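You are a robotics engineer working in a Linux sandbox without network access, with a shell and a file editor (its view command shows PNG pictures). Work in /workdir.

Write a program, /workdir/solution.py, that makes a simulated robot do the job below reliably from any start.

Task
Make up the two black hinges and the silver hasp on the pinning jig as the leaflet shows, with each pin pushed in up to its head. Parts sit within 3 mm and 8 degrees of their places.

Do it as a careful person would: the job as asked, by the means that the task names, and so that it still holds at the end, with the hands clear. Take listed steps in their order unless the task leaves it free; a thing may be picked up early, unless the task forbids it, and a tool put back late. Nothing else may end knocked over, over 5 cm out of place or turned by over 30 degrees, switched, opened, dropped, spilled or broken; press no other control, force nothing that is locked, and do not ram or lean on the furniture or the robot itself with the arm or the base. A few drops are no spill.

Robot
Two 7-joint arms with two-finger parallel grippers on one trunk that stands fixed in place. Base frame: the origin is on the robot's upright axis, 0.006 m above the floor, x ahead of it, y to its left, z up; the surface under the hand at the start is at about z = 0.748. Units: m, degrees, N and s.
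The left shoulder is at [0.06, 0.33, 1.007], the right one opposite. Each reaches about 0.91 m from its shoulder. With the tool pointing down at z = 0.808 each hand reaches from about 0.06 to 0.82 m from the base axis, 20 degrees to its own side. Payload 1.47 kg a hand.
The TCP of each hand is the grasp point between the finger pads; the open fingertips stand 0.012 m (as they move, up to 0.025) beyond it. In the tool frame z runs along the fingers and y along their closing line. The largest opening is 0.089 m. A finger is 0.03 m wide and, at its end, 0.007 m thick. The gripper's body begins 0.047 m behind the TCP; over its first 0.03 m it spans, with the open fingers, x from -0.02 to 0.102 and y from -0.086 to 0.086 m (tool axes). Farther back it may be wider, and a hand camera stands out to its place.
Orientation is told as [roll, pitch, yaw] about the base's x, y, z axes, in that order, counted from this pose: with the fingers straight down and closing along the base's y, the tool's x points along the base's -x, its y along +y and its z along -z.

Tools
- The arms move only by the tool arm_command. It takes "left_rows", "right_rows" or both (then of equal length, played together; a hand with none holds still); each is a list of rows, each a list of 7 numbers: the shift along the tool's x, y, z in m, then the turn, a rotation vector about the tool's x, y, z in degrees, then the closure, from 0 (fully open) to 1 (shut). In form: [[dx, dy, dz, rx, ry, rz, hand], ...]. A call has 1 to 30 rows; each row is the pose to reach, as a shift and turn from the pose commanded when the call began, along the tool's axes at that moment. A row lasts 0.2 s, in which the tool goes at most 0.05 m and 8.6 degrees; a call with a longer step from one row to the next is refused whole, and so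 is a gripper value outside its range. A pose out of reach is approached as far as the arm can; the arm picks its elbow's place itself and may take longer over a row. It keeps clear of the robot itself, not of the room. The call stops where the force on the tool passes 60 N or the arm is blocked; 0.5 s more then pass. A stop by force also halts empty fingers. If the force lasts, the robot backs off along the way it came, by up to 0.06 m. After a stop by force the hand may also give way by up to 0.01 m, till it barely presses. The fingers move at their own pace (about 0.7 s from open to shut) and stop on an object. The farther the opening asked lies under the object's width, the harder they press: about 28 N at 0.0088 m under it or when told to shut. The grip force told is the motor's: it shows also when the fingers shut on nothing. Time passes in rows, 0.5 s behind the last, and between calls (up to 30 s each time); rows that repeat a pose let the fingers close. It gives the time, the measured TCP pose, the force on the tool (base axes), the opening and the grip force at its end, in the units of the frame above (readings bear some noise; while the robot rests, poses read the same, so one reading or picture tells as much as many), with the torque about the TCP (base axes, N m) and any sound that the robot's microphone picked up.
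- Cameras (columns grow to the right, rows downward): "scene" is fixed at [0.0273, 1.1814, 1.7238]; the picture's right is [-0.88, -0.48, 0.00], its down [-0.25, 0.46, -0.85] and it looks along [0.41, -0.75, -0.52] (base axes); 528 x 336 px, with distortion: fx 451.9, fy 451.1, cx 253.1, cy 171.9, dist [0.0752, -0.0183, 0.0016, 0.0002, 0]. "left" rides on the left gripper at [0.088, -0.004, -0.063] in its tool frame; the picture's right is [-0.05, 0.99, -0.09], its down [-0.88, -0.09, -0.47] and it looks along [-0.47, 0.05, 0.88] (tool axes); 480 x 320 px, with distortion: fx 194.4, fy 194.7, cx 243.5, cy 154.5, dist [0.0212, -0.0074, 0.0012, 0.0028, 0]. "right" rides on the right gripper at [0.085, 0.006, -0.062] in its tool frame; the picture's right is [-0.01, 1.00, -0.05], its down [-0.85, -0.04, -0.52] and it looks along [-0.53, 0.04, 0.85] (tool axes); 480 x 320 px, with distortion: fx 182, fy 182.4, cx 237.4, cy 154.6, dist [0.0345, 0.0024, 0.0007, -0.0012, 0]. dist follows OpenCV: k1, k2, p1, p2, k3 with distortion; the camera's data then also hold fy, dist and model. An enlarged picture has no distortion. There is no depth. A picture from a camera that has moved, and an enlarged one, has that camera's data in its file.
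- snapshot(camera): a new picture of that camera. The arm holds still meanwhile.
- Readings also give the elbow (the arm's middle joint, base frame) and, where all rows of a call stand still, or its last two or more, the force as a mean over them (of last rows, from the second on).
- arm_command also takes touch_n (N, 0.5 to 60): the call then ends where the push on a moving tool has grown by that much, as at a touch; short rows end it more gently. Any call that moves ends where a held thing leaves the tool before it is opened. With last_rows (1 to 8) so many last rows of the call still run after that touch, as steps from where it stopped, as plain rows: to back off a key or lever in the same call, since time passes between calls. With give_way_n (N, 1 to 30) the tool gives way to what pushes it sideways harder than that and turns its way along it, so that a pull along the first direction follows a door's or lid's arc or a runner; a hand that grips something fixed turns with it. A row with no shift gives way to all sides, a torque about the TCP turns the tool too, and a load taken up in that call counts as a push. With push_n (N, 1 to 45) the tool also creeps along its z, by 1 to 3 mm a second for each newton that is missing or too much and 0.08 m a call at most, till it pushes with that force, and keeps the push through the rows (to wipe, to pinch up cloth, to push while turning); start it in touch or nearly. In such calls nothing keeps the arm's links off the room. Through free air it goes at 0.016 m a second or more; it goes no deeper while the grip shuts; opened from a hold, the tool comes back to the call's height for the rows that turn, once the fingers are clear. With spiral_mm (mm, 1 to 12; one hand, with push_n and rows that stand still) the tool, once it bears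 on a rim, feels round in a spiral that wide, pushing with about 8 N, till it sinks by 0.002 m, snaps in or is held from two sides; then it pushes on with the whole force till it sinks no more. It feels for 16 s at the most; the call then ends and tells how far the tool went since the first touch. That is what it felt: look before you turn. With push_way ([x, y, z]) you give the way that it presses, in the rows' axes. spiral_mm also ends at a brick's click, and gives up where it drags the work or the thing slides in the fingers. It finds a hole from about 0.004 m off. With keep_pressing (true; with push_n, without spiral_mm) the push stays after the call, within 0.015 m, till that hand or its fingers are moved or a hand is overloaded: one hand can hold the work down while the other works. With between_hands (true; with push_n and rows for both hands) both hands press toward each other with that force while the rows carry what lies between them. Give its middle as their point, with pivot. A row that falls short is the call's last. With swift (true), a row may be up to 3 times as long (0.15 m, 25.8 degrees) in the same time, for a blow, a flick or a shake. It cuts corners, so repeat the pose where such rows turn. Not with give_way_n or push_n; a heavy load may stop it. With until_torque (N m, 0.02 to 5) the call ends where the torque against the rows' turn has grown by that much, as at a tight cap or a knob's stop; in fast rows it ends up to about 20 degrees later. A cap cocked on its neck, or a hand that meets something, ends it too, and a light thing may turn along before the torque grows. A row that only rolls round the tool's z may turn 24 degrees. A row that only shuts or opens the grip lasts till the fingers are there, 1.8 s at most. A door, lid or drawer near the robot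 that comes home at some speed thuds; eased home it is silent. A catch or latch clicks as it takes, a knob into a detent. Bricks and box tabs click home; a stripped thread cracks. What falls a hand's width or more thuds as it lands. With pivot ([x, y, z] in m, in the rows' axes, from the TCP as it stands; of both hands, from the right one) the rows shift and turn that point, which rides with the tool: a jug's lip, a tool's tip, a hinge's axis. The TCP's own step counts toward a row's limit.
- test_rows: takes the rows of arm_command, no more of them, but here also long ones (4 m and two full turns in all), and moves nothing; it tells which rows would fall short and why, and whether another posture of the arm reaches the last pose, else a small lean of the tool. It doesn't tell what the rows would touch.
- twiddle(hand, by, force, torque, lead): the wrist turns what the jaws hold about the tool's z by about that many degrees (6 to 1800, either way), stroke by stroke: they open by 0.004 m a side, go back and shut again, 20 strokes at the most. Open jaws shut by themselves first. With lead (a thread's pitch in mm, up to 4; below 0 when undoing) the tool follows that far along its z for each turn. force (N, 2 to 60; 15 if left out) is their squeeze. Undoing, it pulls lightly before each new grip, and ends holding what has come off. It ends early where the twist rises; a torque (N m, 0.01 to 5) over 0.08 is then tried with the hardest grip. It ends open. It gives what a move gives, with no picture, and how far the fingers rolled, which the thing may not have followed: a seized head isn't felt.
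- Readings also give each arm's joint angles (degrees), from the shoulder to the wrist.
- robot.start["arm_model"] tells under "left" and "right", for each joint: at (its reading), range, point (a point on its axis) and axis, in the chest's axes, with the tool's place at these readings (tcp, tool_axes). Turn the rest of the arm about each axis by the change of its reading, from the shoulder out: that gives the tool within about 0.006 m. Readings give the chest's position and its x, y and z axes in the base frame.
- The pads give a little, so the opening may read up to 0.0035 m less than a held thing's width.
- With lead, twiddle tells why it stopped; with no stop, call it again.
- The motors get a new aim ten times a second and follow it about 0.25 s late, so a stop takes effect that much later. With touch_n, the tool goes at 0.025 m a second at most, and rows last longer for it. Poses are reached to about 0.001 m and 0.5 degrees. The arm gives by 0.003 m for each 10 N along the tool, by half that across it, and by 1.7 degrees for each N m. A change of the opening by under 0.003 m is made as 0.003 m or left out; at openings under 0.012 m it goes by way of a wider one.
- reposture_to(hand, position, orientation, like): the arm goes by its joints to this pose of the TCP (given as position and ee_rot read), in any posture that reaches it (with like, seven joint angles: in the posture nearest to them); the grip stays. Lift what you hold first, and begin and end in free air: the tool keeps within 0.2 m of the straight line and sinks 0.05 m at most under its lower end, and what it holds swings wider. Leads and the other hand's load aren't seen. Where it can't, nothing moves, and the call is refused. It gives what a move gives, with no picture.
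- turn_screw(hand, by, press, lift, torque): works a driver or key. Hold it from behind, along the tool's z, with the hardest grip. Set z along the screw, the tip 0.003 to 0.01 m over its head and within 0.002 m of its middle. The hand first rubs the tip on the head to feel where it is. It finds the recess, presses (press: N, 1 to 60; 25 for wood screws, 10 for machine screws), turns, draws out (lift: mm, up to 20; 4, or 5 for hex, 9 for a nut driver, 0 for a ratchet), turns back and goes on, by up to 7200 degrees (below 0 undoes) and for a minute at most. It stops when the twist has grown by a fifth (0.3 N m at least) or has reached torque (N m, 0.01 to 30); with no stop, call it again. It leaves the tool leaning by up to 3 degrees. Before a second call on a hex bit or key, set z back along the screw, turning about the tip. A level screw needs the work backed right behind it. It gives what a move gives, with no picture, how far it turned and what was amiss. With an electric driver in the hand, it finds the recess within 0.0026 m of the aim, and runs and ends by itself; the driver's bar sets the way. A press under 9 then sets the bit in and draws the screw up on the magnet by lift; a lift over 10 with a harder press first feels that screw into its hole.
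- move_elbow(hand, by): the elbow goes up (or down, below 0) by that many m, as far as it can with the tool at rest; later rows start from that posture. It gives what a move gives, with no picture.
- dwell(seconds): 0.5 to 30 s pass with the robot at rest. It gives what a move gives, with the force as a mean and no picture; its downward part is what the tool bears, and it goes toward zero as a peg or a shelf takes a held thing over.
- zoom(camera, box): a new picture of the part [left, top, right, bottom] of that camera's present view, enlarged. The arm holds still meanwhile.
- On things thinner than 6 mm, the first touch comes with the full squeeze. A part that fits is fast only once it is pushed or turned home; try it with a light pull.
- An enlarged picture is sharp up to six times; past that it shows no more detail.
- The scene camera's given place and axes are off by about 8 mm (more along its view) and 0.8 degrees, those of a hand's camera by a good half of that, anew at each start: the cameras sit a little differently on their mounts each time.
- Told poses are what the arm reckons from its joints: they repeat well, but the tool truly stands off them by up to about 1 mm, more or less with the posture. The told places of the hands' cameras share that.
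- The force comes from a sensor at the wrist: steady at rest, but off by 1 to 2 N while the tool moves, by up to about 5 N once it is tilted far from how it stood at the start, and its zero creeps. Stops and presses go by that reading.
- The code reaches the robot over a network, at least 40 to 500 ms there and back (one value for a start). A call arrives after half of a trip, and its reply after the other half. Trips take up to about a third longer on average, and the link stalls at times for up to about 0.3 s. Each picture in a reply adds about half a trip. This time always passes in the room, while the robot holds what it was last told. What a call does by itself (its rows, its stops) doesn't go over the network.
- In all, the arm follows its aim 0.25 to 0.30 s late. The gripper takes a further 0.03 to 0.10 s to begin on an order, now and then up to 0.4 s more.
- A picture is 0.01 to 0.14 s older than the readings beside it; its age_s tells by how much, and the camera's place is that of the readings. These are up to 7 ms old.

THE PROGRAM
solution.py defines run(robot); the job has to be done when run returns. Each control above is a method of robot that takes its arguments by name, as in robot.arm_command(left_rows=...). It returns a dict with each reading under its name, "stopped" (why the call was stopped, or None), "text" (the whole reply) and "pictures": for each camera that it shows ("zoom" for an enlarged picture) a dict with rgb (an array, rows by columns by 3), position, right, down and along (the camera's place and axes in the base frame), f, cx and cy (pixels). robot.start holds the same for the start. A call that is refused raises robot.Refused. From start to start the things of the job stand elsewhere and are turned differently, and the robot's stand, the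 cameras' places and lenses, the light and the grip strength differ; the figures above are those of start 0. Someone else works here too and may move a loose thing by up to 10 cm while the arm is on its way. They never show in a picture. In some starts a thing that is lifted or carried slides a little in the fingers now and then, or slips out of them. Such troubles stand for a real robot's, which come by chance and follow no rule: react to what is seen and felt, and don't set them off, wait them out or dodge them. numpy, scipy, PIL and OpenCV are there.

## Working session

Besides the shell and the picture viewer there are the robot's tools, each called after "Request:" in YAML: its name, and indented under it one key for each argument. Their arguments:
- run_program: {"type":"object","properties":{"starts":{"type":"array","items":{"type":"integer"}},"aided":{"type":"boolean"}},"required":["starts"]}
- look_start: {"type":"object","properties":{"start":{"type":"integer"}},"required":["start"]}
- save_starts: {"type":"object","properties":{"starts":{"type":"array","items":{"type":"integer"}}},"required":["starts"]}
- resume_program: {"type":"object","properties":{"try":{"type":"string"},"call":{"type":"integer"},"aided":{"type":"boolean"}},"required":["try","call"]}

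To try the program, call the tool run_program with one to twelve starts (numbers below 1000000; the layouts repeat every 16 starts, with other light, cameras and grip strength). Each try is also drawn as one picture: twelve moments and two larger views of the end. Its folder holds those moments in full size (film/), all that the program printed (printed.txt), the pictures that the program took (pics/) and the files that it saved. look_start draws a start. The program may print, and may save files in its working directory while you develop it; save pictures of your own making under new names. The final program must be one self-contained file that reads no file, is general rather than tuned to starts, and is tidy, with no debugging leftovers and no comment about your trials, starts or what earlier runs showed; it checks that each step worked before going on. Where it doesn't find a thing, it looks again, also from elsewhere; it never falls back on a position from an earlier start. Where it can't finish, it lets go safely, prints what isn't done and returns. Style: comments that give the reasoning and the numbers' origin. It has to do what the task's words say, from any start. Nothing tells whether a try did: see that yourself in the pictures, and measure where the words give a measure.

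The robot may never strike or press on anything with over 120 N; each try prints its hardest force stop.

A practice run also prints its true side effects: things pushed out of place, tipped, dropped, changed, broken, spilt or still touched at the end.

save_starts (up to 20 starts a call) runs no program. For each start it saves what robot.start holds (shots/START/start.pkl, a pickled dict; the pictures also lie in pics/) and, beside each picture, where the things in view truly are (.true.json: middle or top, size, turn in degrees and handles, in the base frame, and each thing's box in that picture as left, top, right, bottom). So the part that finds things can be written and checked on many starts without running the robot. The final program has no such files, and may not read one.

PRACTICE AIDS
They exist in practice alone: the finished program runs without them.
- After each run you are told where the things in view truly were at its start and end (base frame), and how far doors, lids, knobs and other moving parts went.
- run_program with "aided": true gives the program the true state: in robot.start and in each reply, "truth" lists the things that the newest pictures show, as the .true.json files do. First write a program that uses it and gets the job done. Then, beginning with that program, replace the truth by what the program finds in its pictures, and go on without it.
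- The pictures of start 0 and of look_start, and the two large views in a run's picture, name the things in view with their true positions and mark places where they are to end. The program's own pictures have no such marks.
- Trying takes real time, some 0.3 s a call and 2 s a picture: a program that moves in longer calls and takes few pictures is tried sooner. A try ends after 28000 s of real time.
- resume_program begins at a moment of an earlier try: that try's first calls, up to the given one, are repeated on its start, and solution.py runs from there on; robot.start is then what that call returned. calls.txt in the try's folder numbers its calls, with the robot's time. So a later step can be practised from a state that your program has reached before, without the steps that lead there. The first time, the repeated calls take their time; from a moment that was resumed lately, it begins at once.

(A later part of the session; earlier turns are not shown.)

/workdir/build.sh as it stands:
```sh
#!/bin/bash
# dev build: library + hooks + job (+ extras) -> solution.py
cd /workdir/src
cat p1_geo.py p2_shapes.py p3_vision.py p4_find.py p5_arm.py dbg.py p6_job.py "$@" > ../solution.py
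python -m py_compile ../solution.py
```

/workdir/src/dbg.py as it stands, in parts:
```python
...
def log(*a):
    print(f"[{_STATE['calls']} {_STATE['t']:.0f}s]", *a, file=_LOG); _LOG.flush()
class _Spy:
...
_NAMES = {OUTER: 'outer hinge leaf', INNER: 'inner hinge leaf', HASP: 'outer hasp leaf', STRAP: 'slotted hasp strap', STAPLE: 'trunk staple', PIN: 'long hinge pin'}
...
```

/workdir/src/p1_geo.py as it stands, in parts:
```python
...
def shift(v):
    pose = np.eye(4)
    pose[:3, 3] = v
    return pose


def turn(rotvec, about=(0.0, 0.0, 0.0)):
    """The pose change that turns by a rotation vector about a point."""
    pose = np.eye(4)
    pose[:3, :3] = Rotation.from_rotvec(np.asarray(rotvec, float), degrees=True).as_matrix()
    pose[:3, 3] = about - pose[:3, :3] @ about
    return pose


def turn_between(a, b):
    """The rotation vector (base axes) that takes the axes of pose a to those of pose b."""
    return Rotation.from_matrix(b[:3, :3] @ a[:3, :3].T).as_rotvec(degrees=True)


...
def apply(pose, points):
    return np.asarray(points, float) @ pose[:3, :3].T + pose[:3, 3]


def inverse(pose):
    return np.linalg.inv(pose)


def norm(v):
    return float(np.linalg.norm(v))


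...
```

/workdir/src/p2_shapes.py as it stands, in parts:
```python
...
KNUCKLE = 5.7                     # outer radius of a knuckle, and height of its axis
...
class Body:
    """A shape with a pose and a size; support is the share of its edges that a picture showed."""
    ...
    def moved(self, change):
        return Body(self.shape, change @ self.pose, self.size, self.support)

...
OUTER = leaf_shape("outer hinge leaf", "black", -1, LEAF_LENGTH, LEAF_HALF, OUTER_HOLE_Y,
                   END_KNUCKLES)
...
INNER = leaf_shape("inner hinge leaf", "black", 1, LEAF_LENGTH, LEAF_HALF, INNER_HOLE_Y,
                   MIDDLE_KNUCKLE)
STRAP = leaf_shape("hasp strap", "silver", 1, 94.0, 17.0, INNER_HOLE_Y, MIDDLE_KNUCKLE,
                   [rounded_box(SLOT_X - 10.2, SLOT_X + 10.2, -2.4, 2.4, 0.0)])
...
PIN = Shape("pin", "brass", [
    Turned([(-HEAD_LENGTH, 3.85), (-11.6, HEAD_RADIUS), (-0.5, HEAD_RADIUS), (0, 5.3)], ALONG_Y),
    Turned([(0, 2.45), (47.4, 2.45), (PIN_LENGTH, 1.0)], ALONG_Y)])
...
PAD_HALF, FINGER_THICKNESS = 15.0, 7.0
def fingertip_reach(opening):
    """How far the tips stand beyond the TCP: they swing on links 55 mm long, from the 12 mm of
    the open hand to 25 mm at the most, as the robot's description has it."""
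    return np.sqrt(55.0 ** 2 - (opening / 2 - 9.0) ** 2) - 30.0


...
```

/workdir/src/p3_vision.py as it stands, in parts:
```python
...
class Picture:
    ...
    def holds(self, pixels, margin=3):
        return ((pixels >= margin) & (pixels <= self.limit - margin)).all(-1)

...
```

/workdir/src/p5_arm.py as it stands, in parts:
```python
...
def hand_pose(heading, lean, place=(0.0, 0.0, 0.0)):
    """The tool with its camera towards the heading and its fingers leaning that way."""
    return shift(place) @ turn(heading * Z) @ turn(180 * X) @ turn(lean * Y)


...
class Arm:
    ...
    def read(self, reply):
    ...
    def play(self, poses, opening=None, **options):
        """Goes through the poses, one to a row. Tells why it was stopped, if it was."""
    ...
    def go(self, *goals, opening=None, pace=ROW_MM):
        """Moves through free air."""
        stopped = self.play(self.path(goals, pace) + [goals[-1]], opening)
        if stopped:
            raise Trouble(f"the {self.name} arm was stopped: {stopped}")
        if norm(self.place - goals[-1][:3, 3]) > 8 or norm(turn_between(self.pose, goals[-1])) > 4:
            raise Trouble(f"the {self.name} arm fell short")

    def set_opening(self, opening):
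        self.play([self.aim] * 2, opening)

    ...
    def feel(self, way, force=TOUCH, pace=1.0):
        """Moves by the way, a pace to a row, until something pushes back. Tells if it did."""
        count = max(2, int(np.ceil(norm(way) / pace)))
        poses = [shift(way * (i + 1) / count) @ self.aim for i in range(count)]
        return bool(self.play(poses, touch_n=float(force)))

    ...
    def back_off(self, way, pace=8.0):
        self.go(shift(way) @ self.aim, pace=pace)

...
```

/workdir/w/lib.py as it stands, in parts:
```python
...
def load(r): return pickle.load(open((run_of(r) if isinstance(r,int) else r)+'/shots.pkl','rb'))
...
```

View /workdir/w/a.png

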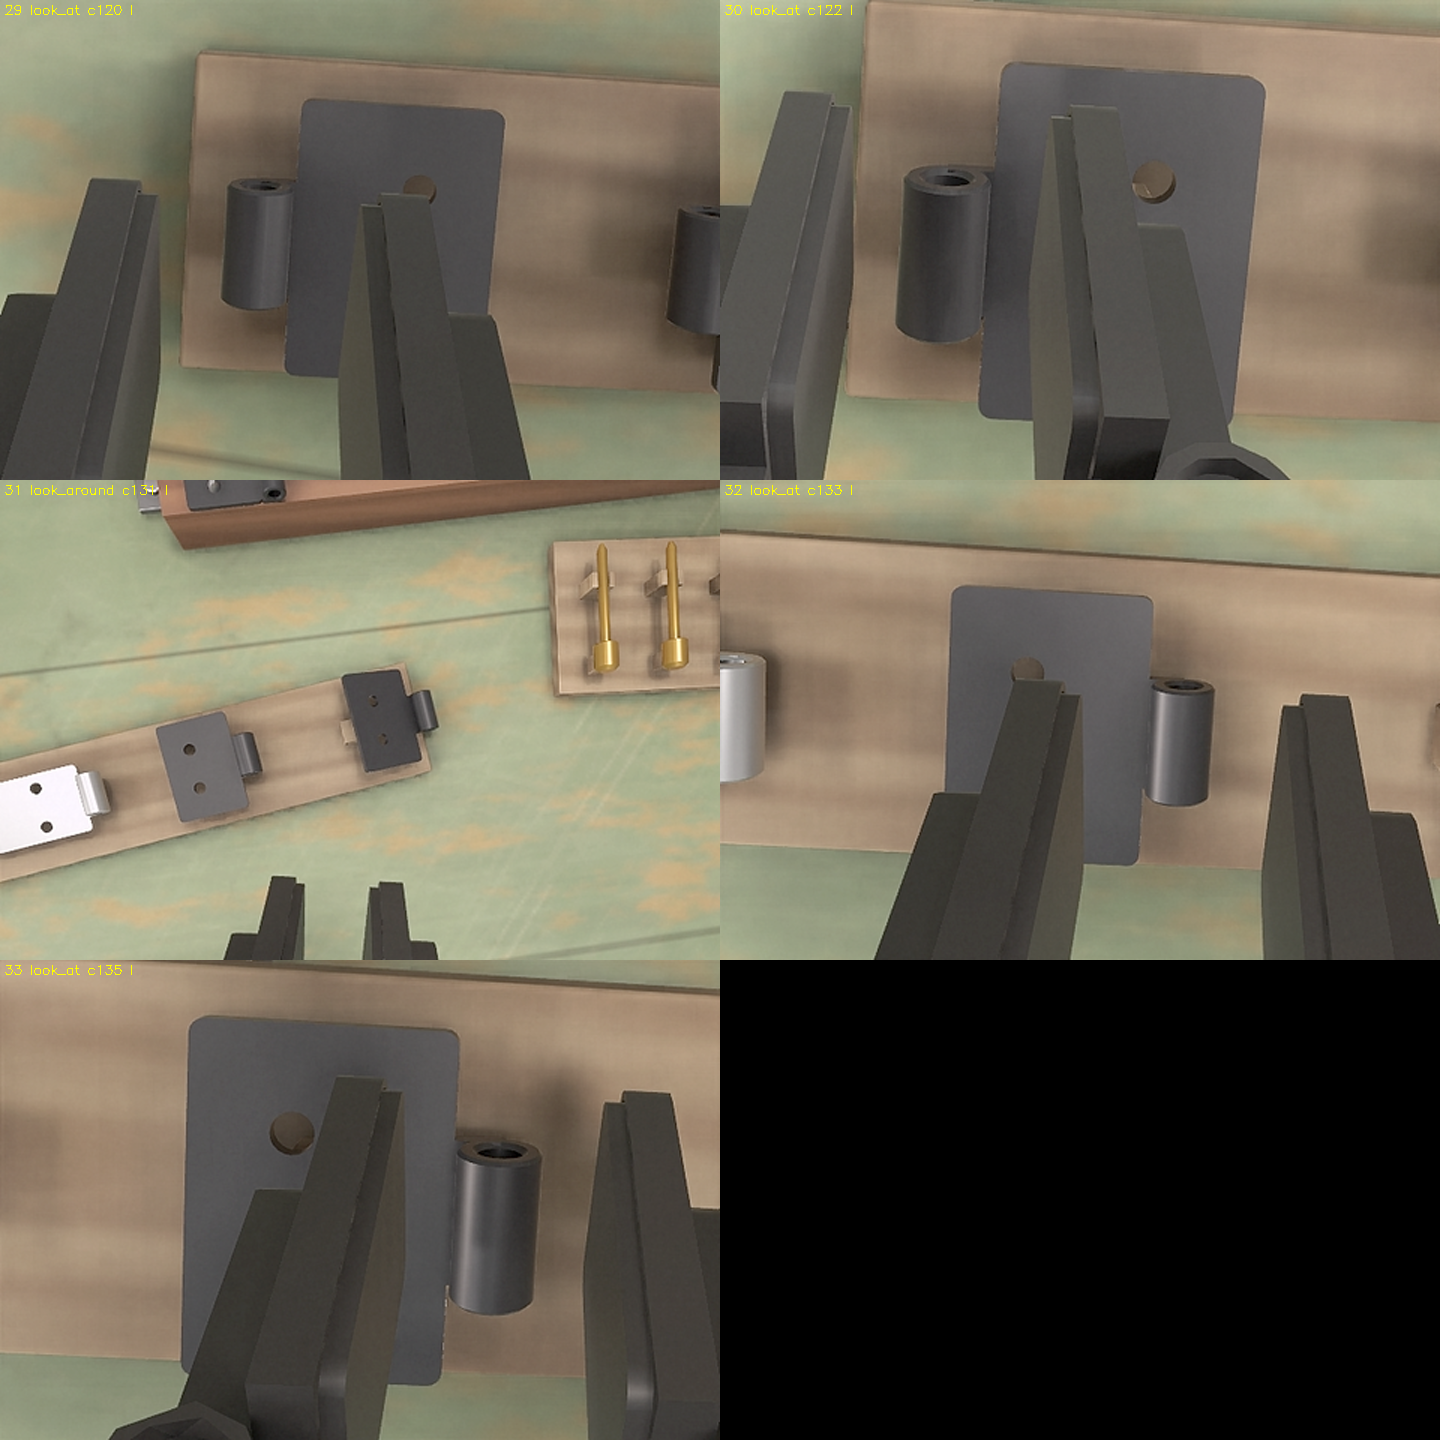

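```bash
cd /workdir; grep -hE "carry|STAGE|grip miss|gripped|TROUBLE|TOUCHED|SLID" runs/012_start31/log.txt | cut -c1-150 | head -24; sed -n 120,128p runs/015_start31/calls.txt | cut -c1-260
cat > src/x1.py <<'E'


def run(robot):
    robot = _Spy(robot)
    arm = Arm.__new__(Arm); arm.robot, arm.name, arm.side = robot, 'left', 1
    arm.read(robot.start); arm.aim, arm.asked = arm.pose, arm.opening
    def tell(tag):
        T = [t for t in _STATE['reply'].get('truth') or [] if t['name'] == 'inner hinge leaf']
        log(tag, arm.opening, arm.force, arm.place, [(t['centre'], t['yaw'], t['tilt']) for t in T], arm.stopped)
    for o in (18.0, 14.5, 11.0, 7.0, 3.0, 0.0):
        arm.set_opening(o); tell(o)
    for i in range(3):
        arm.play([arm.aim] * 5); tell('wait')
    arm.play([shift(10 * Z) @ arm.aim] * 3); tell('lift')
    arm.play([shift(20 * Z) @ arm.aim] * 3); tell('lift')
E
./build.sh x1.py
```

```text
[46 88s]   carry 17.235961726973372 right (array([-24.96,   1.39,   0.  ]), np.float64(-93.18544794847209))
[53 102s]    grip miss [ 0.07 -0.33 -0.63] [0.3 0.1 0.7]
[54 104s]    gripped 18.1 18.185354150710864 [0.  0.1 1.1] 28.4
[70 127s]   STAGE 20.677840615718203 left (array([ -5.82, -24.31,   0.  ]), np.float64(-13.470679056371141)) [ 364.   -140.    709.81] 75.0
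[79 141s]    grip miss [0.64 0.71 0.06] [-0.3 -0.2  0. ]
[80 142s]    gripped 11.5 11.517390962116883 [-0.1  0.1  0. ] 27.7
[86 154s]   carry 21.10856370459652 left (array([ 6.47, 24.15, -0.  ]), np.float64(165.0))
[93 167s]    grip miss [-0.25  0.24 -0.13] [-0.1  0.2 -0.1]
[94 169s]    gripped 11.5 11.517390962116883 [ 0.3  0.3 -0.1] 28.2
[110 194s]   carry 3.640278555019197 left (array([-0.86, 24.99,  0.  ]), np.float64(-178.03771490555062))
[117 207s]    grip miss [ 0.32 -0.82 -0.25] [-0.1 -0.3 -0.2]
[118 209s]    gripped 11.5 11.517390962116883 [-0.2 -0.3 -0.1] 28.1
[142 251s]   carry 26.784563483223938 left (array([ -4.12, -24.66,   0.  ]), np.float64(-9.478681005676847))
[152 266s]    grip miss [-0.02  0.73 -0.18] [0.  0.2 0. ]
[153 267s]    gripped 11.799999999999999 11.719450452680336 [ 0.  -0.2 -0.1] 28.2
[200 334s]   carry 17.231784547629587 right (array([ 5.82, 24.31, -0.  ]), np.float64(166.53010919892012))
[208 351s]    grip miss [-0.38  0.36  0.06] [-0.5 -0.1  0.7]
[209 352s]    gripped 11.5 11.517390962116883 [-0.2 -0.4  0.6] 28.1
120 188.2 s zoom
121 190.1 s arm_command
122 190.2 s zoom
123 191.4 s arm_command
124 192.4 s arm_command
125 194.5 s arm_command
126 195.7 s arm_command
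127 196.9 s arm_command
128 198.6 s arm_command
```

Request:
resume_program:
  try: "015_start31"
  call: 125
  aided: true

```text
start 31: the program ran to its end; ended at 208 s after 11 calls; force stops 0; side effects: none; picture: runs/016_start31/film.png
truly, at the start (base frame, m): outer hinge leaf middle [0.48, -0.16, 0.731], turned 76.0 degrees; inner hinge leaf middle [0.582, 0.182, 0.73], turned 92.0 degrees; long hinge pin middle [0.615, 0.046, 0.728], turned -99.0 degrees; outer hinge leaf middle [0.5, -0.079, 0.731], turned 76.0 degrees; inner hinge leaf middle [0.58, 0.262, 0.73], turned 92.0 degrees; long hinge pin middle [0.609, 0.009, 0.728], turned -99.0 degrees; outer hasp leaf middle [0.455, -0.25, 0.731], turned -26.0 degrees; slotted hasp strap middle [0.576, 0.369, 0.73], turned 92.0 degrees; long hinge pin middle [0.603, -0.027, 0.728], turned -99.0 degrees; trunk staple middle [0.65, -0.233, 0.717], turned 177.0 degrees; outer leaf board middle [0.479, -0.162, 0.715], turned 76.0 degrees; inner leaf board middle [0.579, 0.285, 0.714], turned 92.0 degrees; pin board middle [0.606, -0.018, 0.716], turned -99.0 degrees
truly, at the end (base frame, m): outer hinge leaf middle [0.48, -0.16, 0.731], turned 76.0 degrees; inner hinge leaf middle [0.582, 0.182, 0.73], turned 94.0 degrees; long hinge pin middle [0.615, 0.046, 0.728], turned -99.0 degrees; outer hinge leaf middle [0.723, 0.218, 0.742], turned -95.0 degrees; inner hinge leaf middle [0.58, 0.263, 0.73], turned 92.0 degrees; long hinge pin middle [0.609, 0.009, 0.728], turned -99.0 degrees; outer hasp leaf middle [0.455, -0.25, 0.731], turned -26.0 degrees; slotted hasp strap middle [0.576, 0.369, 0.73], turned 92.0 degrees; long hinge pin middle [0.603, -0.027, 0.728],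 turned -99.0 degrees; trunk staple middle [0.696, -0.103, 0.746], turned -95.0 degrees; inner leaf board middle [0.579, 0.286, 0.714], turned 92.0 degrees; pin board middle [0.606, -0.018, 0.716], turned -99.0 degrees; leaflet middle [0.866, -0.012, 0.828], turned -91.0 degrees; outer leaf board middle [0.479, -0.162, 0.715], turned 76.0 degrees
```

```bash
cd /workdir; cut -c1-230 runs/016_start31/log.txt; python - <<'E'
import pickle
S=pickle.load(open('runs/015_start31/shots.pkl','rb'))
for i in (29,30,31):
    print([t for t in S[i]['truth'] if 'inner' in t['name']])
E
```

```text
[1 196s] 18.0 17.8 [ 0.3 -0.3 -0.3] [580.4 163.8 756.5] [([0.582, 0.182, 0.73], 92.0, 0), ([0.58, 0.262, 0.73], 92.0, 0)] None
[2 197s] 14.5 14.4 [-0.2 -0.2  0. ] [580.4 163.8 756.5] [([0.582, 0.182, 0.73], 92.0, 0), ([0.58, 0.262, 0.73], 92.0, 0)] None
[3 198s] 11.0 11.5 [ 0.2 -0.1  0. ] [580.4 163.8 756.5] [([0.582, 0.182, 0.73], 92.0, 0), ([0.58, 0.262, 0.73], 92.0, 0)] None
[4 199s] 7.0 11.5 [ 0.1 -0.2  0. ] [580.4 163.8 756.4] [([0.582, 0.182, 0.73], 92.0, 0), ([0.58, 0.262, 0.73], 92.0, 0)] None
[5 200s] 3.0 11.5 [-0.1 -0.1  0. ] [580.4 163.8 756.4] [([0.582, 0.182, 0.73], 92.0, 0), ([0.58, 0.262, 0.73], 92.0, 0)] None
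[6 201s] 0.0 11.5 [0.1 0.  0.1] [580.4 163.8 756.4] [([0.582, 0.182, 0.73], 92.0, 0), ([0.58, 0.262, 0.73], 92.0, 0)] None
[7 203s] wait 11.5 [ 0.4 -0.3 -0.2] [580.4 163.8 756.4] [([0.582, 0.182, 0.73], 92.0, 0), ([0.58, 0.262, 0.73], 92.0, 0)] None
[8 204s] wait 11.5 [ 0.1  0.1 -0.2] [580.4 163.8 756.4] [([0.582, 0.182, 0.73], 92.0, 0), ([0.58, 0.262, 0.73], 92.0, 0)] None
[9 206s] wait 11.5 [ 0.2 -0.4  0. ] [580.4 163.8 756.4] [([0.582, 0.182, 0.73], 92.0, 0), ([0.58, 0.262, 0.73], 92.0, 0)] None
[10 207s]    TEXT stopped in row 3 (left hand): the held thing left the tool; the commanded pose is now the measured one
[10 207s] lift 0.0 [ 0.2 -0.2 -0.5] [581.  163.6 766.9] [([0.582, 0.182, 0.73], 94.0, 0), ([0.58, 0.263, 0.73], 92.0, 0)] stopped in row 3 (left hand): the held thing left the tool; the commanded pose is now the measured one
[11 208s] lift 0.0 [0.1 0.  0. ] [581.2 163.8 786.7] [([0.582, 0.182, 0.73], 94.0, 0), ([0.58, 0.263, 0.73], 92.0, 0)] None
[{'name': 'inner hinge leaf', 'centre': [0.582, 0.182, 0.73], 'size': [0.048, 0.051, 0.012], 'yaw': 92.0, 'tilt': 0, 'foot_top_z': [0.724, 0.735]}, {'name': 'inner hinge leaf', 'centre': [0.58, 0.262, 0.73], 'size': [0.048, 0.051, 0.012], 'yaw': 92.0, 'tilt': 0, 'foot_top_z': [0.724, 0.735]}, {'name': 'inner leaf board', 'centre': [0.579, 0.285, 0.714], 'size': [0.27, 0.062, 0.02], 'yaw': 92.0, 'tilt': 0, 'foot_top_z': [0.704, 0.724]}]
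[{'name': 'inner hinge leaf', 'centre': [0.582, 0.182, 0.73], 'size': [0.048, 0.051, 0.012], 'yaw': 92.0, 'tilt': 0, 'foot_top_z': [0.724, 0.735]}, {'name': 'inner hinge leaf', 'centre': [0.58, 0.262, 0.73], 'size': [0.048, 0.051, 0.012], 'yaw': 92.0, 'tilt': 0, 'foot_top_z': [0.724, 0.735]}, {'name': 'inner leaf board', 'centre': [0.579, 0.285, 0.714], 'size': [0.27, 0.062, 0.02], 'yaw': 92.0, 'tilt': 0, 'foot_top_z': [0.704, 0.724]}]
[{'name': 'inner hinge leaf', 'centre': [0.584, 0.164, 0.727], 'size': [0.048, 0.051, 0.012], 'yaw': 92.0, 'tilt': 29, 'foot_top_z': [0.71, 0.743]}, {'name': 'inner hinge leaf', 'centre': [0.58, 0.263, 0.73], 'size': [0.048, 0.051, 0.012], 'yaw': 92.0, 'tilt': 0, 'foot_top_z': [0.724, 0.735]}, {'name': 'inner leaf board', 'centre': [0.579, 0.286, 0.714], 'size': [0.27, 0.062, 0.02], 'yaw': 92.0, 'tilt': 0, 'foot_top_z': [0.704, 0.724]}]
```

```bash
cd /workdir; cat > src/x1.py <<'E'


def run(robot):
    robot = _Spy(robot)
    arm = Arm.__new__(Arm); arm.robot, arm.name, arm.side = robot, 'left', 1
    arm.read(robot.start); arm.aim, arm.asked = arm.pose, arm.opening
    base = arm.pose.copy()
    def tell(tag):
        T = [t for t in _STATE['reply'].get('truth') or [] if t['name'] == 'inner hinge leaf'][:1]
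        log(tag, arm.opening, arm.force, arm.place - base[:3, 3], [(t['centre'], t['yaw'], t['tilt']) for t in T], bool(arm.stopped))
    for dz in (-1.0, 0.0, 1.0, 2.0, -2.0):
        arm.play([shift((dz + h) * Z) @ base for h in (3, 1, 0, 0)], 21.0); tell('at %.0f' % dz)
        arm.set_opening(0.0); tell('  shut')
        arm.play([shift((dz + h) * Z) @ base for h in (4, 8, 14, 20, 20)]); tell('  lift')
        arm.play([shift((dz + h) * Z) @ base for h in (14, 8, 4, 2, 1, 0, 0)], None if arm.opening > 4 else 21.0)
        arm.set_opening(21.0)
E
./build.sh x1.py
```

```text
(no output)
```

Request:
resume_program:
  try: "015_start31"
  call: 125
  aided: true

```text
start 31: the program ran to its end; ended at 232 s after 25 calls; force stops 0; side effects: the hand isn't clear of hj inner0; picture: runs/017_start31/film.png
truly, at the start (base frame, m): outer hinge leaf middle [0.48, -0.16, 0.731], turned 76.0 degrees; inner hinge leaf middle [0.582, 0.182, 0.73], turned 92.0 degrees; long hinge pin middle [0.615, 0.046, 0.728], turned -99.0 degrees; outer hinge leaf middle [0.5, -0.079, 0.731], turned 76.0 degrees; inner hinge leaf middle [0.58, 0.262, 0.73], turned 92.0 degrees; long hinge pin middle [0.609, 0.009, 0.728], turned -99.0 degrees; outer hasp leaf middle [0.455, -0.25, 0.731], turned -26.0 degrees; slotted hasp strap middle [0.576, 0.369, 0.73], turned 92.0 degrees; long hinge pin middle [0.603, -0.027, 0.728], turned -99.0 degrees; trunk staple middle [0.65, -0.233, 0.717], turned 177.0 degrees; outer leaf board middle [0.479, -0.162, 0.715], turned 76.0 degrees; inner leaf board middle [0.579, 0.285, 0.714], turned 92.0 degrees; pin board middle [0.606, -0.018, 0.716], turned -99.0 degrees
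truly, at the end (base frame, m): outer hinge leaf middle [0.48, -0.16, 0.731], turned 76.0 degrees; inner hinge leaf middle [0.584, 0.147, 0.718], turned 92.0 degrees; long hinge pin middle [0.615, 0.046, 0.728], turned -99.0 degrees; outer hinge leaf middle [0.723, 0.218, 0.742], turned -95.0 degrees; inner hinge leaf middle [0.58, 0.263, 0.73], turned 92.0 degrees; long hinge pin middle [0.609, 0.009, 0.728], turned -99.0 degrees; outer hasp leaf middle [0.455, -0.25, 0.731], turned -26.0 degrees; slotted hasp strap middle [0.576, 0.369, 0.73], turned 92.0 degrees; long hinge pin middle [0.603, -0.027, 0.728], turned -99.0 degrees; trunk staple middle [0.696, -0.103, 0.746], turned -95.0 degrees; inner leaf board middle [0.579, 0.286, 0.714], turned 92.0 degrees; pin board middle [0.606, -0.018, 0.716], turned -99.0 degrees; leaflet middle [0.866, -0.012, 0.828], turned -91.0 degrees; outer leaf board middle [0.479, -0.162, 0.715], turned 76.0 degrees
```

```bash
cd /workdir; cut -c1-170 runs/017_start31/log.txt
```

```text
[1 196s] at -1 21.5 [-0.1 -0.1  0. ] [ 0.3  0.1 -0.5] [([0.582, 0.182, 0.73], 92.0, 0)] False
[2 197s]   shut 11.5 [-0.3 -0.2 -0.2] [ 0.2  0.1 -0.5] [([0.582, 0.182, 0.73], 92.0, 0)] False
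[3 199s]   lift 11.5 [ 0.  0. -1.] [ 0.7  0.1 19.8] [([0.582, 0.182, 0.75], 92.0, 0)] False
[6 204s] at 0 20.400000000000002 [-0.2 -0.1 -0.1] [0.3 0.2 0.5] [([0.582, 0.182, 0.73], 92.0, 0)] False
[7 205s]    TEXT stopped in row 2 (left hand): the held thing left the tool; the commanded pose is now the measured one
[7 205s]   shut 0.0 [ 0.1  0.  -0.3] [0.3 0.4 0.4] [([0.583, 0.165, 0.727], 93.0, 29)] True
[8 206s]   lift 0.0 [-0.1 -0.2 -0.3] [ 0.2 -0.1 20. ] [([0.583, 0.165, 0.727], 93.0, 29)] False
[11 211s] at 1 20.7 [ 0.1 -0.1  0.2] [0.4 0.  1.5] [([0.583, 0.164, 0.728], 93.0, 15)] False
[12 212s]   shut 0.0 [ 0.2 -0.2 -0.1] [0.3 0.  1.5] [([0.584, 0.148, 0.718], 92.0, 28)] False
[13 214s]   lift 0.0 [-0.1 -0.1 -0.3] [ 0.1  0.1 21.1] [([0.584, 0.148, 0.718], 92.0, 28)] False
[16 218s] at 2 20.7 [ 0.4 -0.4 -0.3] [ 0.  -0.1  1.6] [([0.584, 0.148, 0.718], 92.0, 28)] False
[17 220s]   shut 0.0 [ 0.2 -0.1 -0.4] [ 0.  -0.1  1.5] [([0.584, 0.148, 0.718], 92.0, 28)] False
[18 221s]   lift 0.0 [ 0.   0.  -0.2] [-0.1  0.  22.3] [([0.584, 0.148, 0.718], 92.0, 28)] False
[21 226s] at -2 20.7 [-0.1 -0.2 -0.3] [ 0.1 -0.1 -1.8] [([0.584, 0.148, 0.718], 92.0, 28)] False
[22 228s]   shut 0.0 [ 0.  -0.4  0. ] [ 0.  -0.1 -1.8] [([0.584, 0.147, 0.718], 92.0, 27)] False
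[23 229s]   lift 0.0 [ 0.   0.  -0.4] [ 0.1  0.1 18.3] [([0.584, 0.147, 0.718], 92.0, 27)] False
```

```bash
cd /workdir
cat > src/x1.py <<'E'


def run(robot):
    robot = _Spy(robot)
    arm = Arm.__new__(Arm); arm.robot, arm.name, arm.side = robot, 'left', 1
    arm.read(robot.start); arm.aim, arm.asked = arm.pose, arm.opening
    base = arm.pose.copy()
    def tell(tag):
        T = [t for t in _STATE['reply'].get('truth') or [] if t['name'] == 'inner hinge leaf'][:1]
        log(tag, arm.opening, arm.force, arm.place - base[:3, 3], turn_between(base, arm.pose), [(t['centre'], t['yaw'], t['tilt']) for t in T], bool(arm.stopped))
    for dz in (-0.5, -1.0, -1.5, -2.0, -2.5, -3.0, -3.5, -4, -4.5, -5):
        arm.play([shift(dz * Z) @ base] * 3); tell('at %.1f' % dz)
        if arm.force[2] > 5: break
    # a side view by the other hand
    w = Arm.__new__(Arm); w.robot, w.name, w.side = robot, 'right', -1
    w.read(robot.start); w.aim, w.asked = w.pose, w.opening
    log(w.place)
E
./build.sh x1.py
```

```text
(no output)
```

Request:
resume_program:
  try: "015_start31"
  call: 125
  aided: true

```text
start 31: the program ran to its end; ended at 205 s after 8 calls; force stops 0; side effects: hj inner0 is still touched; picture: runs/018_start31/film.png
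truly, at the start (base frame, m): outer hinge leaf middle [0.48, -0.16, 0.731], turned 76.0 degrees; inner hinge leaf middle [0.582, 0.182, 0.73], turned 92.0 degrees; long hinge pin middle [0.615, 0.046, 0.728], turned -99.0 degrees; outer hinge leaf middle [0.5, -0.079, 0.731], turned 76.0 degrees; inner hinge leaf middle [0.58, 0.262, 0.73], turned 92.0 degrees; long hinge pin middle [0.609, 0.009, 0.728], turned -99.0 degrees; outer hasp leaf middle [0.455, -0.25, 0.731], turned -26.0 degrees; slotted hasp strap middle [0.576, 0.369, 0.73], turned 92.0 degrees; long hinge pin middle [0.603, -0.027, 0.728], turned -99.0 degrees; trunk staple middle [0.65, -0.233, 0.717], turned 177.0 degrees; outer leaf board middle [0.479, -0.162, 0.715], turned 76.0 degrees; inner leaf board middle [0.579, 0.285, 0.714], turned 92.0 degrees; pin board middle [0.606, -0.018, 0.716], turned -99.0 degrees
truly, at the end (base frame, m): outer hinge leaf middle [0.48, -0.16, 0.731], turned 76.0 degrees; inner hinge leaf middle [0.583, 0.182, 0.729], turned 92.0 degrees; long hinge pin middle [0.615, 0.046, 0.728], turned -99.0 degrees; outer hinge leaf middle [0.723, 0.218, 0.742], turned -95.0 degrees; inner hinge leaf middle [0.58, 0.262, 0.729], turned 92.0 degrees; long hinge pin middle [0.609, 0.009, 0.728], turned -99.0 degrees; outer hasp leaf middle [0.455, -0.25, 0.731], turned -26.0 degrees; slotted hasp strap middle [0.576, 0.369, 0.729], turned 92.0 degrees; long hinge pin middle [0.603, -0.027, 0.728], turned -99.0 degrees; trunk staple middle [0.696, -0.103, 0.746], turned -95.0 degrees; inner leaf board middle [0.579, 0.285, 0.714], turned 92.0 degrees; pin board middle [0.606, -0.018, 0.716], turned -99.0 degrees; leaflet middle [0.866, -0.012, 0.828], turned -91.0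 degrees; outer leaf board middle [0.479, -0.162, 0.715], turned 76.0 degrees
```

```bash
cd /workdir; cut -c1-170 runs/018_start31/log.txt
```

```text
[1 196s] at -0.5 21.5 [ 0.  -0.3  0. ] [ 0.   0.2 -0.6] [ 0.  -0.1  0. ] [([0.582, 0.182, 0.73], 92.0, 0)] False
[2 197s] at -1.0 21.5 [ 0.1 -0.2 -0.3] [ 0.   0.2 -0.6] [ 0.  -0.1  0. ] [([0.582, 0.182, 0.73], 92.0, 0)] False
[3 198s] at -1.5 21.5 [ 0.2 -0.1  0.9] [ 0.3  0.  -1.3] [ 0.  -0.1  0. ] [([0.582, 0.182, 0.73], 92.0, 0)] False
[4 200s] at -2.0 21.5 [ 0.4 -0.2  0.8] [ 0.3  0.  -1.3] [ 0.  -0.1  0. ] [([0.582, 0.182, 0.73], 92.0, 0)] False
[5 201s] at -2.5 21.5 [-0.4  0.   2.5] [ 0.4  0.  -1.5] [ 0.  -0.1  0. ] [([0.582, 0.182, 0.729], 92.0, 0)] False
[6 202s] at -3.0 21.5 [-1.2  0.   4.2] [ 0.5 -0.1 -1.6] [ 0.09 -0.1  -0.04] [([0.582, 0.182, 0.729], 92.0, 0)] False
[7 203s] at -3.5 21.5 [-1.1  0.3  4. ] [ 0.6 -0.1 -1.6] [ 0.09 -0.1  -0.04] [([0.582, 0.182, 0.729], 92.0, 0)] False
[8 205s] at -4.0 21.5 [-2.1  0.4  6.7] [ 0.8 -0.2 -1.7] [ 0.19 -0.09  0.02] [([0.583, 0.182, 0.729], 92.0, 0)] False
[8 205s] [ 578.5 -373.5  954.4]
```

```bash
cd /workdir; cat > src/x1.py <<'E'


def run(robot):
    robot = _Spy(robot)
    arm = Arm.__new__(Arm); arm.robot, arm.name, arm.side = robot, 'left', 1
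    arm.read(robot.start); arm.aim, arm.asked = arm.pose, arm.opening
    arm.shoulder = np.array([60, 330, 1007.0])
    try:
        arm.back_off(60 * Z, 20)
        for lean in (25.0, 0.0, 40.0):
            lowest = np.array([-PAD_HALF * (lean > 0), 0.0, fingertip_reach(12.0)])
            at = lambda z: hand_pose(-104.0, lean, (500, -79, z)) @ shift(-lowest)
            arm.go(at(780), opening=0.0); arm.go(at(732))
            arm.feel(-14 * Z, 1.5, 0.5)
            z0 = apply(arm.pose, lowest * [1, 1, 0] + fingertip_reach(0.0) * Z)[2]
            log('lean', lean, 'top', z0, arm.force)
            arm.go(at(z0 + 6))
            for d in np.arange(0.2, 4.3, 1.0):
                arm.go(at(z0 + 3), opening=22.0); arm.go(at(z0 - d))
                dd = z0 - apply(arm.pose, lowest)[2]
                arm.set_opening(0.0); o = arm.opening; arm.set_opening(0.0)
                log('  depth %.2f' % dd, o, arm.opening, arm.force, 'after %.2f' % (z0 - apply(arm.pose, lowest)[2]))
                arm.set_opening(22.0)
            arm.go(at(780))
    except Exception:
        log(traceback.format_exc())
E
./build.sh x1.py
```

```text
(no output)
```

Request:
resume_program:
  try: "015_start31"
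  call: 125

```text
start 31: the program ran to its end; ended at 312 s after 91 calls; force stops 0; side effects: none; picture: runs/019_start31/film.png
truly, at the start (base frame, m): outer hinge leaf middle [0.48, -0.16, 0.731], turned 76.0 degrees; inner hinge leaf middle [0.582, 0.182, 0.73], turned 92.0 degrees; long hinge pin middle [0.615, 0.046, 0.728], turned -99.0 degrees; outer hinge leaf middle [0.5, -0.079, 0.731], turned 76.0 degrees; inner hinge leaf middle [0.58, 0.262, 0.73], turned 92.0 degrees; long hinge pin middle [0.609, 0.009, 0.728], turned -99.0 degrees; outer hasp leaf middle [0.455, -0.25, 0.731], turned -26.0 degrees; slotted hasp strap middle [0.576, 0.369, 0.73], turned 92.0 degrees; long hinge pin middle [0.603, -0.027, 0.728], turned -99.0 degrees; trunk staple middle [0.65, -0.233, 0.717], turned 177.0 degrees; outer leaf board middle [0.479, -0.162, 0.715], turned 76.0 degrees; inner leaf board middle [0.579, 0.285, 0.714], turned 92.0 degrees; pin board middle [0.606, -0.018, 0.716], turned -99.0 degrees
truly, at the end (base frame, m): outer hinge leaf middle [0.48, -0.161, 0.731], turned 76.0 degrees; inner hinge leaf middle [0.582, 0.182, 0.73], turned 92.0 degrees; long hinge pin middle [0.615, 0.046, 0.728], turned -99.0 degrees; outer hinge leaf middle [0.723, 0.218, 0.742], turned -95.0 degrees; inner hinge leaf middle [0.58, 0.262, 0.73], turned 92.0 degrees; long hinge pin middle [0.609, 0.009, 0.728], turned -99.0 degrees; outer hasp leaf middle [0.455, -0.25, 0.731], turned -27.0 degrees; slotted hasp strap middle [0.576, 0.369, 0.73], turned 92.0 degrees; long hinge pin middle [0.603, -0.027, 0.728], turned -99.0 degrees; trunk staple middle [0.696, -0.103, 0.746], turned -95.0 degrees; outer leaf board middle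 [0.48, -0.162, 0.715], turned 76.0 degrees; pin board middle [0.606, -0.018, 0.716], turned -99.0 degrees; leaflet middle [0.866, -0.012, 0.828], turned -91.0 degrees; inner leaf board middle [0.579, 0.285, 0.714], turned 92.0 degrees
```

```bash
cd /workdir; cut -c1-130 runs/019_start31/log.txt
```

```text
[4 205s] lean 25.0 top 725.569275126391 [-0.1 -0.3  0.4]
[9 210s]   depth -0.12 0.0 0.0 [-0.1 -0.5 -0.1] after -0.12
[14 216s]   depth 1.38 15.5 15.9 [-0.1 -0.1  0.2] after 1.38
[19 222s]   depth 2.18 15.9 15.9 [-0.1 -0.1 -0.2] after 2.28
[24 227s]   depth 2.68 15.9 15.9 [ 0.3 -0.3  0.4] after 3.48
[29 233s]   depth 4.08 15.9 15.9 [ 0.1 -0.2  0.2] after 3.98
[34 242s] lean 0.0 top 725.5415448747204 [ 0.  -0.3 -0.1]
[39 248s]   depth 0.16 0.0 0.0 [-0.1  0.  -0.1] after 0.16
[44 254s]   depth 1.16 0.0 0.0 [ 0.  -0.3  1. ] after 0.86
[49 259s]   depth 2.26 16.299999999999997 16.299999999999997 [-0.2 -0.2  0.1] after 2.36
[54 265s]   depth 3.36 15.9 15.9 [ 0.  -0.1 -0.1] after 3.46
[59 271s]   depth 3.56 15.9 15.9 [-0.4  0.3 -0.2] after 3.56
[64 281s] lean 40.0 top 725.2608695812044 [ 0.2 -0.4 -0.2]
[69 287s]   depth -0.19 0.0 0.0 [ 0.3 -0.3 -0.1] after -0.19
[74 292s]   depth 0.91 15.5 15.5 [ 0.4 -0.4  0. ] after 1.01
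[79 298s]   depth 1.81 15.9 15.9 [ 0.6 -0.6  0.1] after 1.71
[84 304s]   depth 3.31 15.9 15.9 [ 0.2 -0.3 -0.3] after 3.41
[89 310s]   depth 3.31 15.9 15.9 [ 0.1 -0.4 -0.3] after 3.41
```

```bash
cd /workdir
cat > src/x1.py <<'E'


def run(robot):
    robot = _Spy(robot)
    arm = Arm.__new__(Arm); arm.robot, arm.name, arm.side = robot, 'left', 1
    arm.read(robot.start); arm.aim, arm.asked = arm.pose, arm.opening
    arm.shoulder = np.array([60, 330, 1007.0]); s = 1.014
    def body(shape, c, yaw):
        b = Body(shape, turn(yaw * Z), s); return b.moved(shift(np.array(c) - b.middle))
    def truth(b):
        T = [t for t in _STATE['reply'].get('truth') or [] if t['name'] == _NAMES[b.shape]]
        if not T: return None
        t = min(T, key=lambda t: norm(1000 * np.array(t['centre']) - b.middle)); return (1000 * np.array(t['centre']) - b.middle).round(0), t['yaw'], t['tilt']
    try:
        for b, head, lean, roll, y in ((body(INNER, (581.9, 182.3, 729.55), 92), 90, 25, 0, -1.5), (body(INNER, (579.6, 262.4, 729.55), 92), -90, 25, 10, 1.5),
                                   (body(STRAP, (576, 369, 729.55), 92), -90, 25, 0, 8), (body(PIN, (615, 46, 728), -99), 90, 25, 0, -11), (body(OUTER, (480.3, -160.4, 731), 76), -90, 0, 0, 30)):
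            arm.back_off(60 * Z, 20)
            axis = s * np.array([0, y, 0 if b.shape is PIN else KNUCKLE])
            lowest = np.array([-PAD_HALF, 0.0, fingertip_reach(11.5)])
            at = lambda d: b.pose @ shift(axis) @ turn(-roll * Y) @ hand_pose(head, lean, (0, 0, -d)) @ shift(-lowest)
            arm.go(shift(60 * Z) @ at(0), opening=21.5)
            log(b.shape.name, head, lean, roll)
            top = 4.5 if b.shape is PIN else 3.3 + 0.1 * roll
            for d in np.arange(top, -1, -0.5):
                arm.go(at(d - 3)); arm.go(at(d))
                m = apply(inverse(at(0)), arm.place) @ (inverse(b.pose) @ at(0))[:3, :3].T
                f = arm.force
                arm.set_opening(0.0); o = arm.opening
                arm.play([shift(h * Z) @ at(d) for h in (10, 20, 20, 20, 20)]); o2 = arm.opening
                log('  d %.1f' % d, m, f[2], o, o2, truth(b))
                if o2 < 5: break
                arm.play([shift(h * Z) @ at(d) for h in (12, 6, 3, 1, 0, 0)]); arm.set_opening(21.5)
            arm.set_opening(21.5)
    except Exception:
        log(traceback.format_exc())
E
./build.sh x1.py
```

```text
(no output)
```

Request:
resume_program:
  try: "015_start31"
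  call: 125
  aided: true

```text
start 31: the program ran to its end; ended at 491 s after 211 calls; force stops 0; side effects: the hand isn't clear of hj outer0; picture: runs/020_start31/film.png
truly, at the start (base frame, m): outer hinge leaf middle [0.48, -0.16, 0.731], turned 76.0 degrees; inner hinge leaf middle [0.582, 0.182, 0.73], turned 92.0 degrees; long hinge pin middle [0.615, 0.046, 0.728], turned -99.0 degrees; outer hinge leaf middle [0.5, -0.079, 0.731], turned 76.0 degrees; inner hinge leaf middle [0.58, 0.262, 0.73], turned 92.0 degrees; long hinge pin middle [0.609, 0.009, 0.728], turned -99.0 degrees; outer hasp leaf middle [0.455, -0.25, 0.731], turned -26.0 degrees; slotted hasp strap middle [0.576, 0.369, 0.73], turned 92.0 degrees; long hinge pin middle [0.603, -0.027, 0.728], turned -99.0 degrees; trunk staple middle [0.65, -0.233, 0.717], turned 177.0 degrees; outer leaf board middle [0.479, -0.162, 0.715], turned 76.0 degrees; inner leaf board middle [0.579, 0.285, 0.714], turned 92.0 degrees; pin board middle [0.606, -0.018, 0.716], turned -99.0 degrees
truly, at the end (base frame, m): outer hinge leaf middle [0.481, -0.16, 0.731], turned 76.0 degrees; inner hinge leaf middle [0.585, 0.148, 0.718], turned 92.0 degrees; long hinge pin middle [0.615, 0.046, 0.728], turned -99.0 degrees; outer hinge leaf middle [0.723, 0.218, 0.742], turned -95.0 degrees; inner hinge leaf middle [0.582, 0.254, 0.73], turned 91.0 degrees; long hinge pin middle [0.609, 0.01, 0.728], turned -101.0 degrees; outer hasp leaf middle [0.455, -0.25, 0.731], turned -26.0 degrees; slotted hasp strap middle [0.577, 0.354, 0.73], turned 93.0 degrees; long hinge pin middle [0.603, -0.026, 0.728], turned -101.0 degrees; trunk staple middle [0.696, -0.103, 0.746],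 turned -95.0 degrees; outer leaf board middle [0.48, -0.163, 0.715], turned 76.0 degrees; pin board middle [0.606, -0.017, 0.716], turned -99.0 degrees; leaflet middle [0.866, -0.012, 0.828], turned -91.0 degrees; inner leaf board middle [0.579, 0.286, 0.714], turned 92.0 degrees
```

```bash
cd /workdir; sed -E 's/^\[[0-9 s]*\]//; s/array//; s/  +/ /g' runs/020_start31/log.txt | cut -c1-110
```

```text
 inner hinge leaf 90 25 0
 d 3.3 [ 0.13 -0.41 -2.9 ] 0.0 11.5 11.5 (([ 0., 1., 19.]), 92.0, 0)
 d 2.8 [-0.07 -0.4 -2.5 ] -0.1 11.5 11.5 (([ 0., -0., 19.]), 92.0, 0)
 d 2.3 [-0.07 -0.5 -1.9 ] -0.4 11.5 11.5 (([ 0., -0., 20.]), 92.0, 0)
 d 1.8 [-0.17 -0.4 -1.3 ] -0.2 0.0 0.0 (([ 3., -34., -12.]), 92.0, 28)
 inner hinge leaf -90 25 10
 d 4.3 [ 0.44 -0.55 -3.96] -0.2 11.1 11.1 (([-1., -0., 19.]), 92.0, 1)
 d 3.8 [ 1.04 -0.47 -4.06] 0.1 11.1 10.7 (([-1., -0., 17.]), 93.0, 8)
 d 3.3 [ 0.64 -0.46 -2.56] -0.3 11.1 10.7 (([ 0., 1., 17.]), 93.0, 5)
 d 2.8 [ 0.12 -1.04 -2.06] -0.2 11.1 10.7 (([ 1., 1., 18.]), 93.0, 3)
 d 2.3 [ 0.54 -0.55 -1.86] 0.0 11.1 10.7 (([ 1., -0., 19.]), 92.0, 2)
 d 1.8 [ 0.54 -0.35 -1.66] -0.1 10.7 10.7 (([ 1., -0., 19.]), 92.0, 1)
 d 1.3 [-0.17 -0.63 -1.06] -0.2 0.0 0.0 (([ 2., -8., 0.]), 91.0, 0)
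 hasp strap -90 25 0
 d 3.3 [-0.02 -0.98 -2.9 ] -0.3 11.5 11.5 (([ 0., -1., 19.]), 92.0, 0)
 d 2.8 [ 0.07 -1.28 -2.3 ] -0.2 11.5 11.5 (([ 0., 0., 19.]), 92.0, 1)
 d 2.3 [-0. -0.58 -2.2 ] -0.3 11.5 11.5 (([ 1., 0., 20.]), 92.0, 0)
 TEXT stopped in row 2 (left hand): the held thing left the tool; the commanded pose is now the measured one
 d 1.8 [ 0.39 -0.89 -1.3 ] -0.1 0.0 0.0 (([ 1., -15., 0.]), 93.0, 0)
 pin 90 25 0
 d 4.5 [-0.38 0. -4.31] -0.1 11.799999999999999 11.799999999999999 (([ 1., -1., 21.]), -99.0, 90)
 d 4.0 [ 0.23 -0. -4.01] -0.3 11.799999999999999 11.799999999999999 (([ 0., 0., 20.]), -99.0, 90)
 d 3.5 [ 0.08 0.28 -3.41] 0.1 11.799999999999999 11.799999999999999 (([ 0., 1., 20.]), -98.0, 90)
 d 3.0 [ 0.14 -0.12 -3.11] 0.1 11.799999999999999 11.799999999999999 (([ 0., 1., 21.]), -98.0, 89)
 d 2.5 [-0.17 -0.06 -2.41] -0.1 11.799999999999999 11.799999999999999 (([ 0., 0., 20.]), -98.0, 90)
 d 2.0 [-0.07 -0.05 -1.61] -0.4 11.799999999999999 11.799999999999999 (([ 0., 0., 21.]), -98.0, 90)
 d 1.5 [-0.27 -0.08 -1.41] 0.1 11.799999999999999 11.799999999999999 (([ 0., 0., 20.]), -98.0, 90)
 d 1.0 [ 0.04 -0.13 -0.61] 0.1 11.799999999999999 11.799999999999999 (([ 0., 0., 20.]), -98.0, 90)
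 d 0.5 [-0.24 -0.28 -0.61] -0.1 11.799999999999999 11.799999999999999 (([ 0., 0., 21.]), -99.0, 90)
 TEXT stopped in row 3 (left hand): the held thing left the tool; the commanded pose is now the measured one
 d 0.0 [-0.15 -0.16 0.49] 0.1 0.0 0.0 (([0., 0., 0.]), -99.0, 90)
 outer hinge leaf -90 0 0
 d 3.3 [ 0.4 0.5 -2.95] 0.8 11.5 11.5 (([-0., 0., 20.]), 76.0, 0)
 d 2.8 [ 0.5 0.11 -2.15] 0.0 11.5 11.5 (([-0., 0., 20.]), 76.0, 0)
 d 2.3 [ 0.4 0.09 -2.15] 0.0 11.5 11.5 (([-0., 0., 20.]), 76.0, 0)
 d 1.8 [ 0.31 0.07 -1.15] 0.0 8.1 8.1 (([-0., 0., 17.]), 76.0, 1)
 d 1.3 [ 0.4 0.5 -0.75] -0.1 8.1 8.1 (([ 1., 0., 17.]), 76.0, 1)
 d 0.8 [ 0.18 0.14 -0.15] -0.3 8.1 8.1 (([ 1., 0., 18.]), 76.0, 1)
 d 0.3 [ 0.45 -0.1 -0.25] 0.2 8.1 8.1 (([-0., 0., 18.]), 76.0, 1)
 d -0.2 [ 0.16 -0.18 0.85] 0.2 8.1 8.1 (([-0., 0., 19.]), 76.0, 0)
 d -0.7 [ 0.77 -0.13 1.05] -0.2 8.1 8.1 (([ 1., 0., 19.]), 76.0, 1)
```

```bash
cd /workdir
python - <<'E'
import re
s=open('/workdir/src/x1.py').read()
a=s.index('        for b, head, lean'); b=s.index('    except Exception')
s=s[:a]+'''        for b, head, under, y, ds in ((body(INNER, (581.9, 182.3, 729.55), 92), 90, 2.5, -1.5, (4.3, 2.3, 1.8, 1.3, 0.8, 0.3)), (body(INNER, (579.6, 262.4, 729.55), 92), -90, 1.5, 1.5, (2.3, 1.8, 1.3, 0.8, 0.3)),
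                                   (body(STRAP, (576, 369, 729.55), 92), -90, 4, 1.5, (5.3, 4.3, 2.3, 1.8, 1.3, 0.8, 0.3)), (body(OUTER, (480.3, -160.4, 731), 76), -90, 2.5, 20, (3.3, 3.8, 4.3, 4.8, 5.3, 2.3, 1.8, 1.3, 0.8))):
            arm.back_off(60 * Z, 20)
            axis = s * np.array([0, y, KNUCKLE])
            lowest = np.array([-PAD_HALF, 0.0, fingertip_reach(11.5)])
            at = lambda d: b.pose @ shift(axis) @ hand_pose(head, 25, (0, 0, -d)) @ shift(-lowest)
            arm.go(shift(60 * Z) @ at(0), opening=21.5)
            log(b.shape.name, head, under)
            for d in ds:
                arm.go(at(d - 3)); arm.go(at(d))
                m = apply(inverse(at(0)), arm.place) @ (inverse(b.pose) @ at(0))[:3, :3].T
                f = arm.force
                arm.play([arm.aim] * 3, 11.56 - under); o = arm.opening; g = _STATE['reply']['left_grip_force']
                arm.play([shift(h * Z) @ at(d) for h in (10, 20, 20, 20, 20)]); o2 = arm.opening
                log('  d %.2f' % -m[2], f[2], o, g, o2, truth(b))
                if truth(b)[0][2] < 10: break
                arm.play([shift(h * Z) @ at(d) for h in (12, 6, 3, 1, 0, 0)]); arm.set_opening(21.5)
            arm.set_opening(21.5)
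'''+s[b:]
open('/workdir/src/x1.py','w').write(s)
E
./build.sh x1.py
```

```text
(no output)
```

Request:
resume_program:
  try: "015_start31"
  call: 125
  aided: true

```text
start 31: the program ran to its end; ended at 334 s after 94 calls; force stops 0; side effects: the hand isn't clear of hj outer0; picture: runs/021_start31/film.png
truly, at the start (base frame, m): outer hinge leaf middle [0.48, -0.16, 0.731], turned 76.0 degrees; inner hinge leaf middle [0.582, 0.182, 0.73], turned 92.0 degrees; long hinge pin middle [0.615, 0.046, 0.728], turned -99.0 degrees; outer hinge leaf middle [0.5, -0.079, 0.731], turned 76.0 degrees; inner hinge leaf middle [0.58, 0.262, 0.73], turned 92.0 degrees; long hinge pin middle [0.609, 0.009, 0.728], turned -99.0 degrees; outer hasp leaf middle [0.455, -0.25, 0.731], turned -26.0 degrees; slotted hasp strap middle [0.576, 0.369, 0.73], turned 92.0 degrees; long hinge pin middle [0.603, -0.027, 0.728], turned -99.0 degrees; trunk staple middle [0.65, -0.233, 0.717], turned 177.0 degrees; outer leaf board middle [0.479, -0.162, 0.715], turned 76.0 degrees; inner leaf board middle [0.579, 0.285, 0.714], turned 92.0 degrees; pin board middle [0.606, -0.018, 0.716], turned -99.0 degrees
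truly, at the end (base frame, m): outer hinge leaf middle [0.479, -0.161, 0.731], turned 70.0 degrees; inner hinge leaf middle [0.582, 0.182, 0.73], turned 92.0 degrees; long hinge pin middle [0.615, 0.046, 0.728], turned -99.0 degrees; outer hinge leaf middle [0.723, 0.218, 0.742], turned -95.0 degrees; inner hinge leaf middle [0.58, 0.262, 0.73], turned 92.0 degrees; long hinge pin middle [0.609, 0.009, 0.728], turned -99.0 degrees; outer hasp leaf middle [0.455, -0.25, 0.731], turned -26.0 degrees; slotted hasp strap middle [0.577, 0.365, 0.73], turned 92.0 degrees; long hinge pin middle [0.603, -0.027, 0.728], turned -99.0 degrees; trunk staple middle [0.696, -0.103, 0.746], turned -95.0 degrees; outer leaf board middle [0.48, -0.162, 0.715], turned 76.0 degrees; pin board middle [0.606, -0.018, 0.716], turned -99.0 degrees; leaflet middle [0.866, -0.012, 0.828], turned -91.0 degrees; inner leaf board middle [0.579, 0.286, 0.714], turned 92.0 degrees
```

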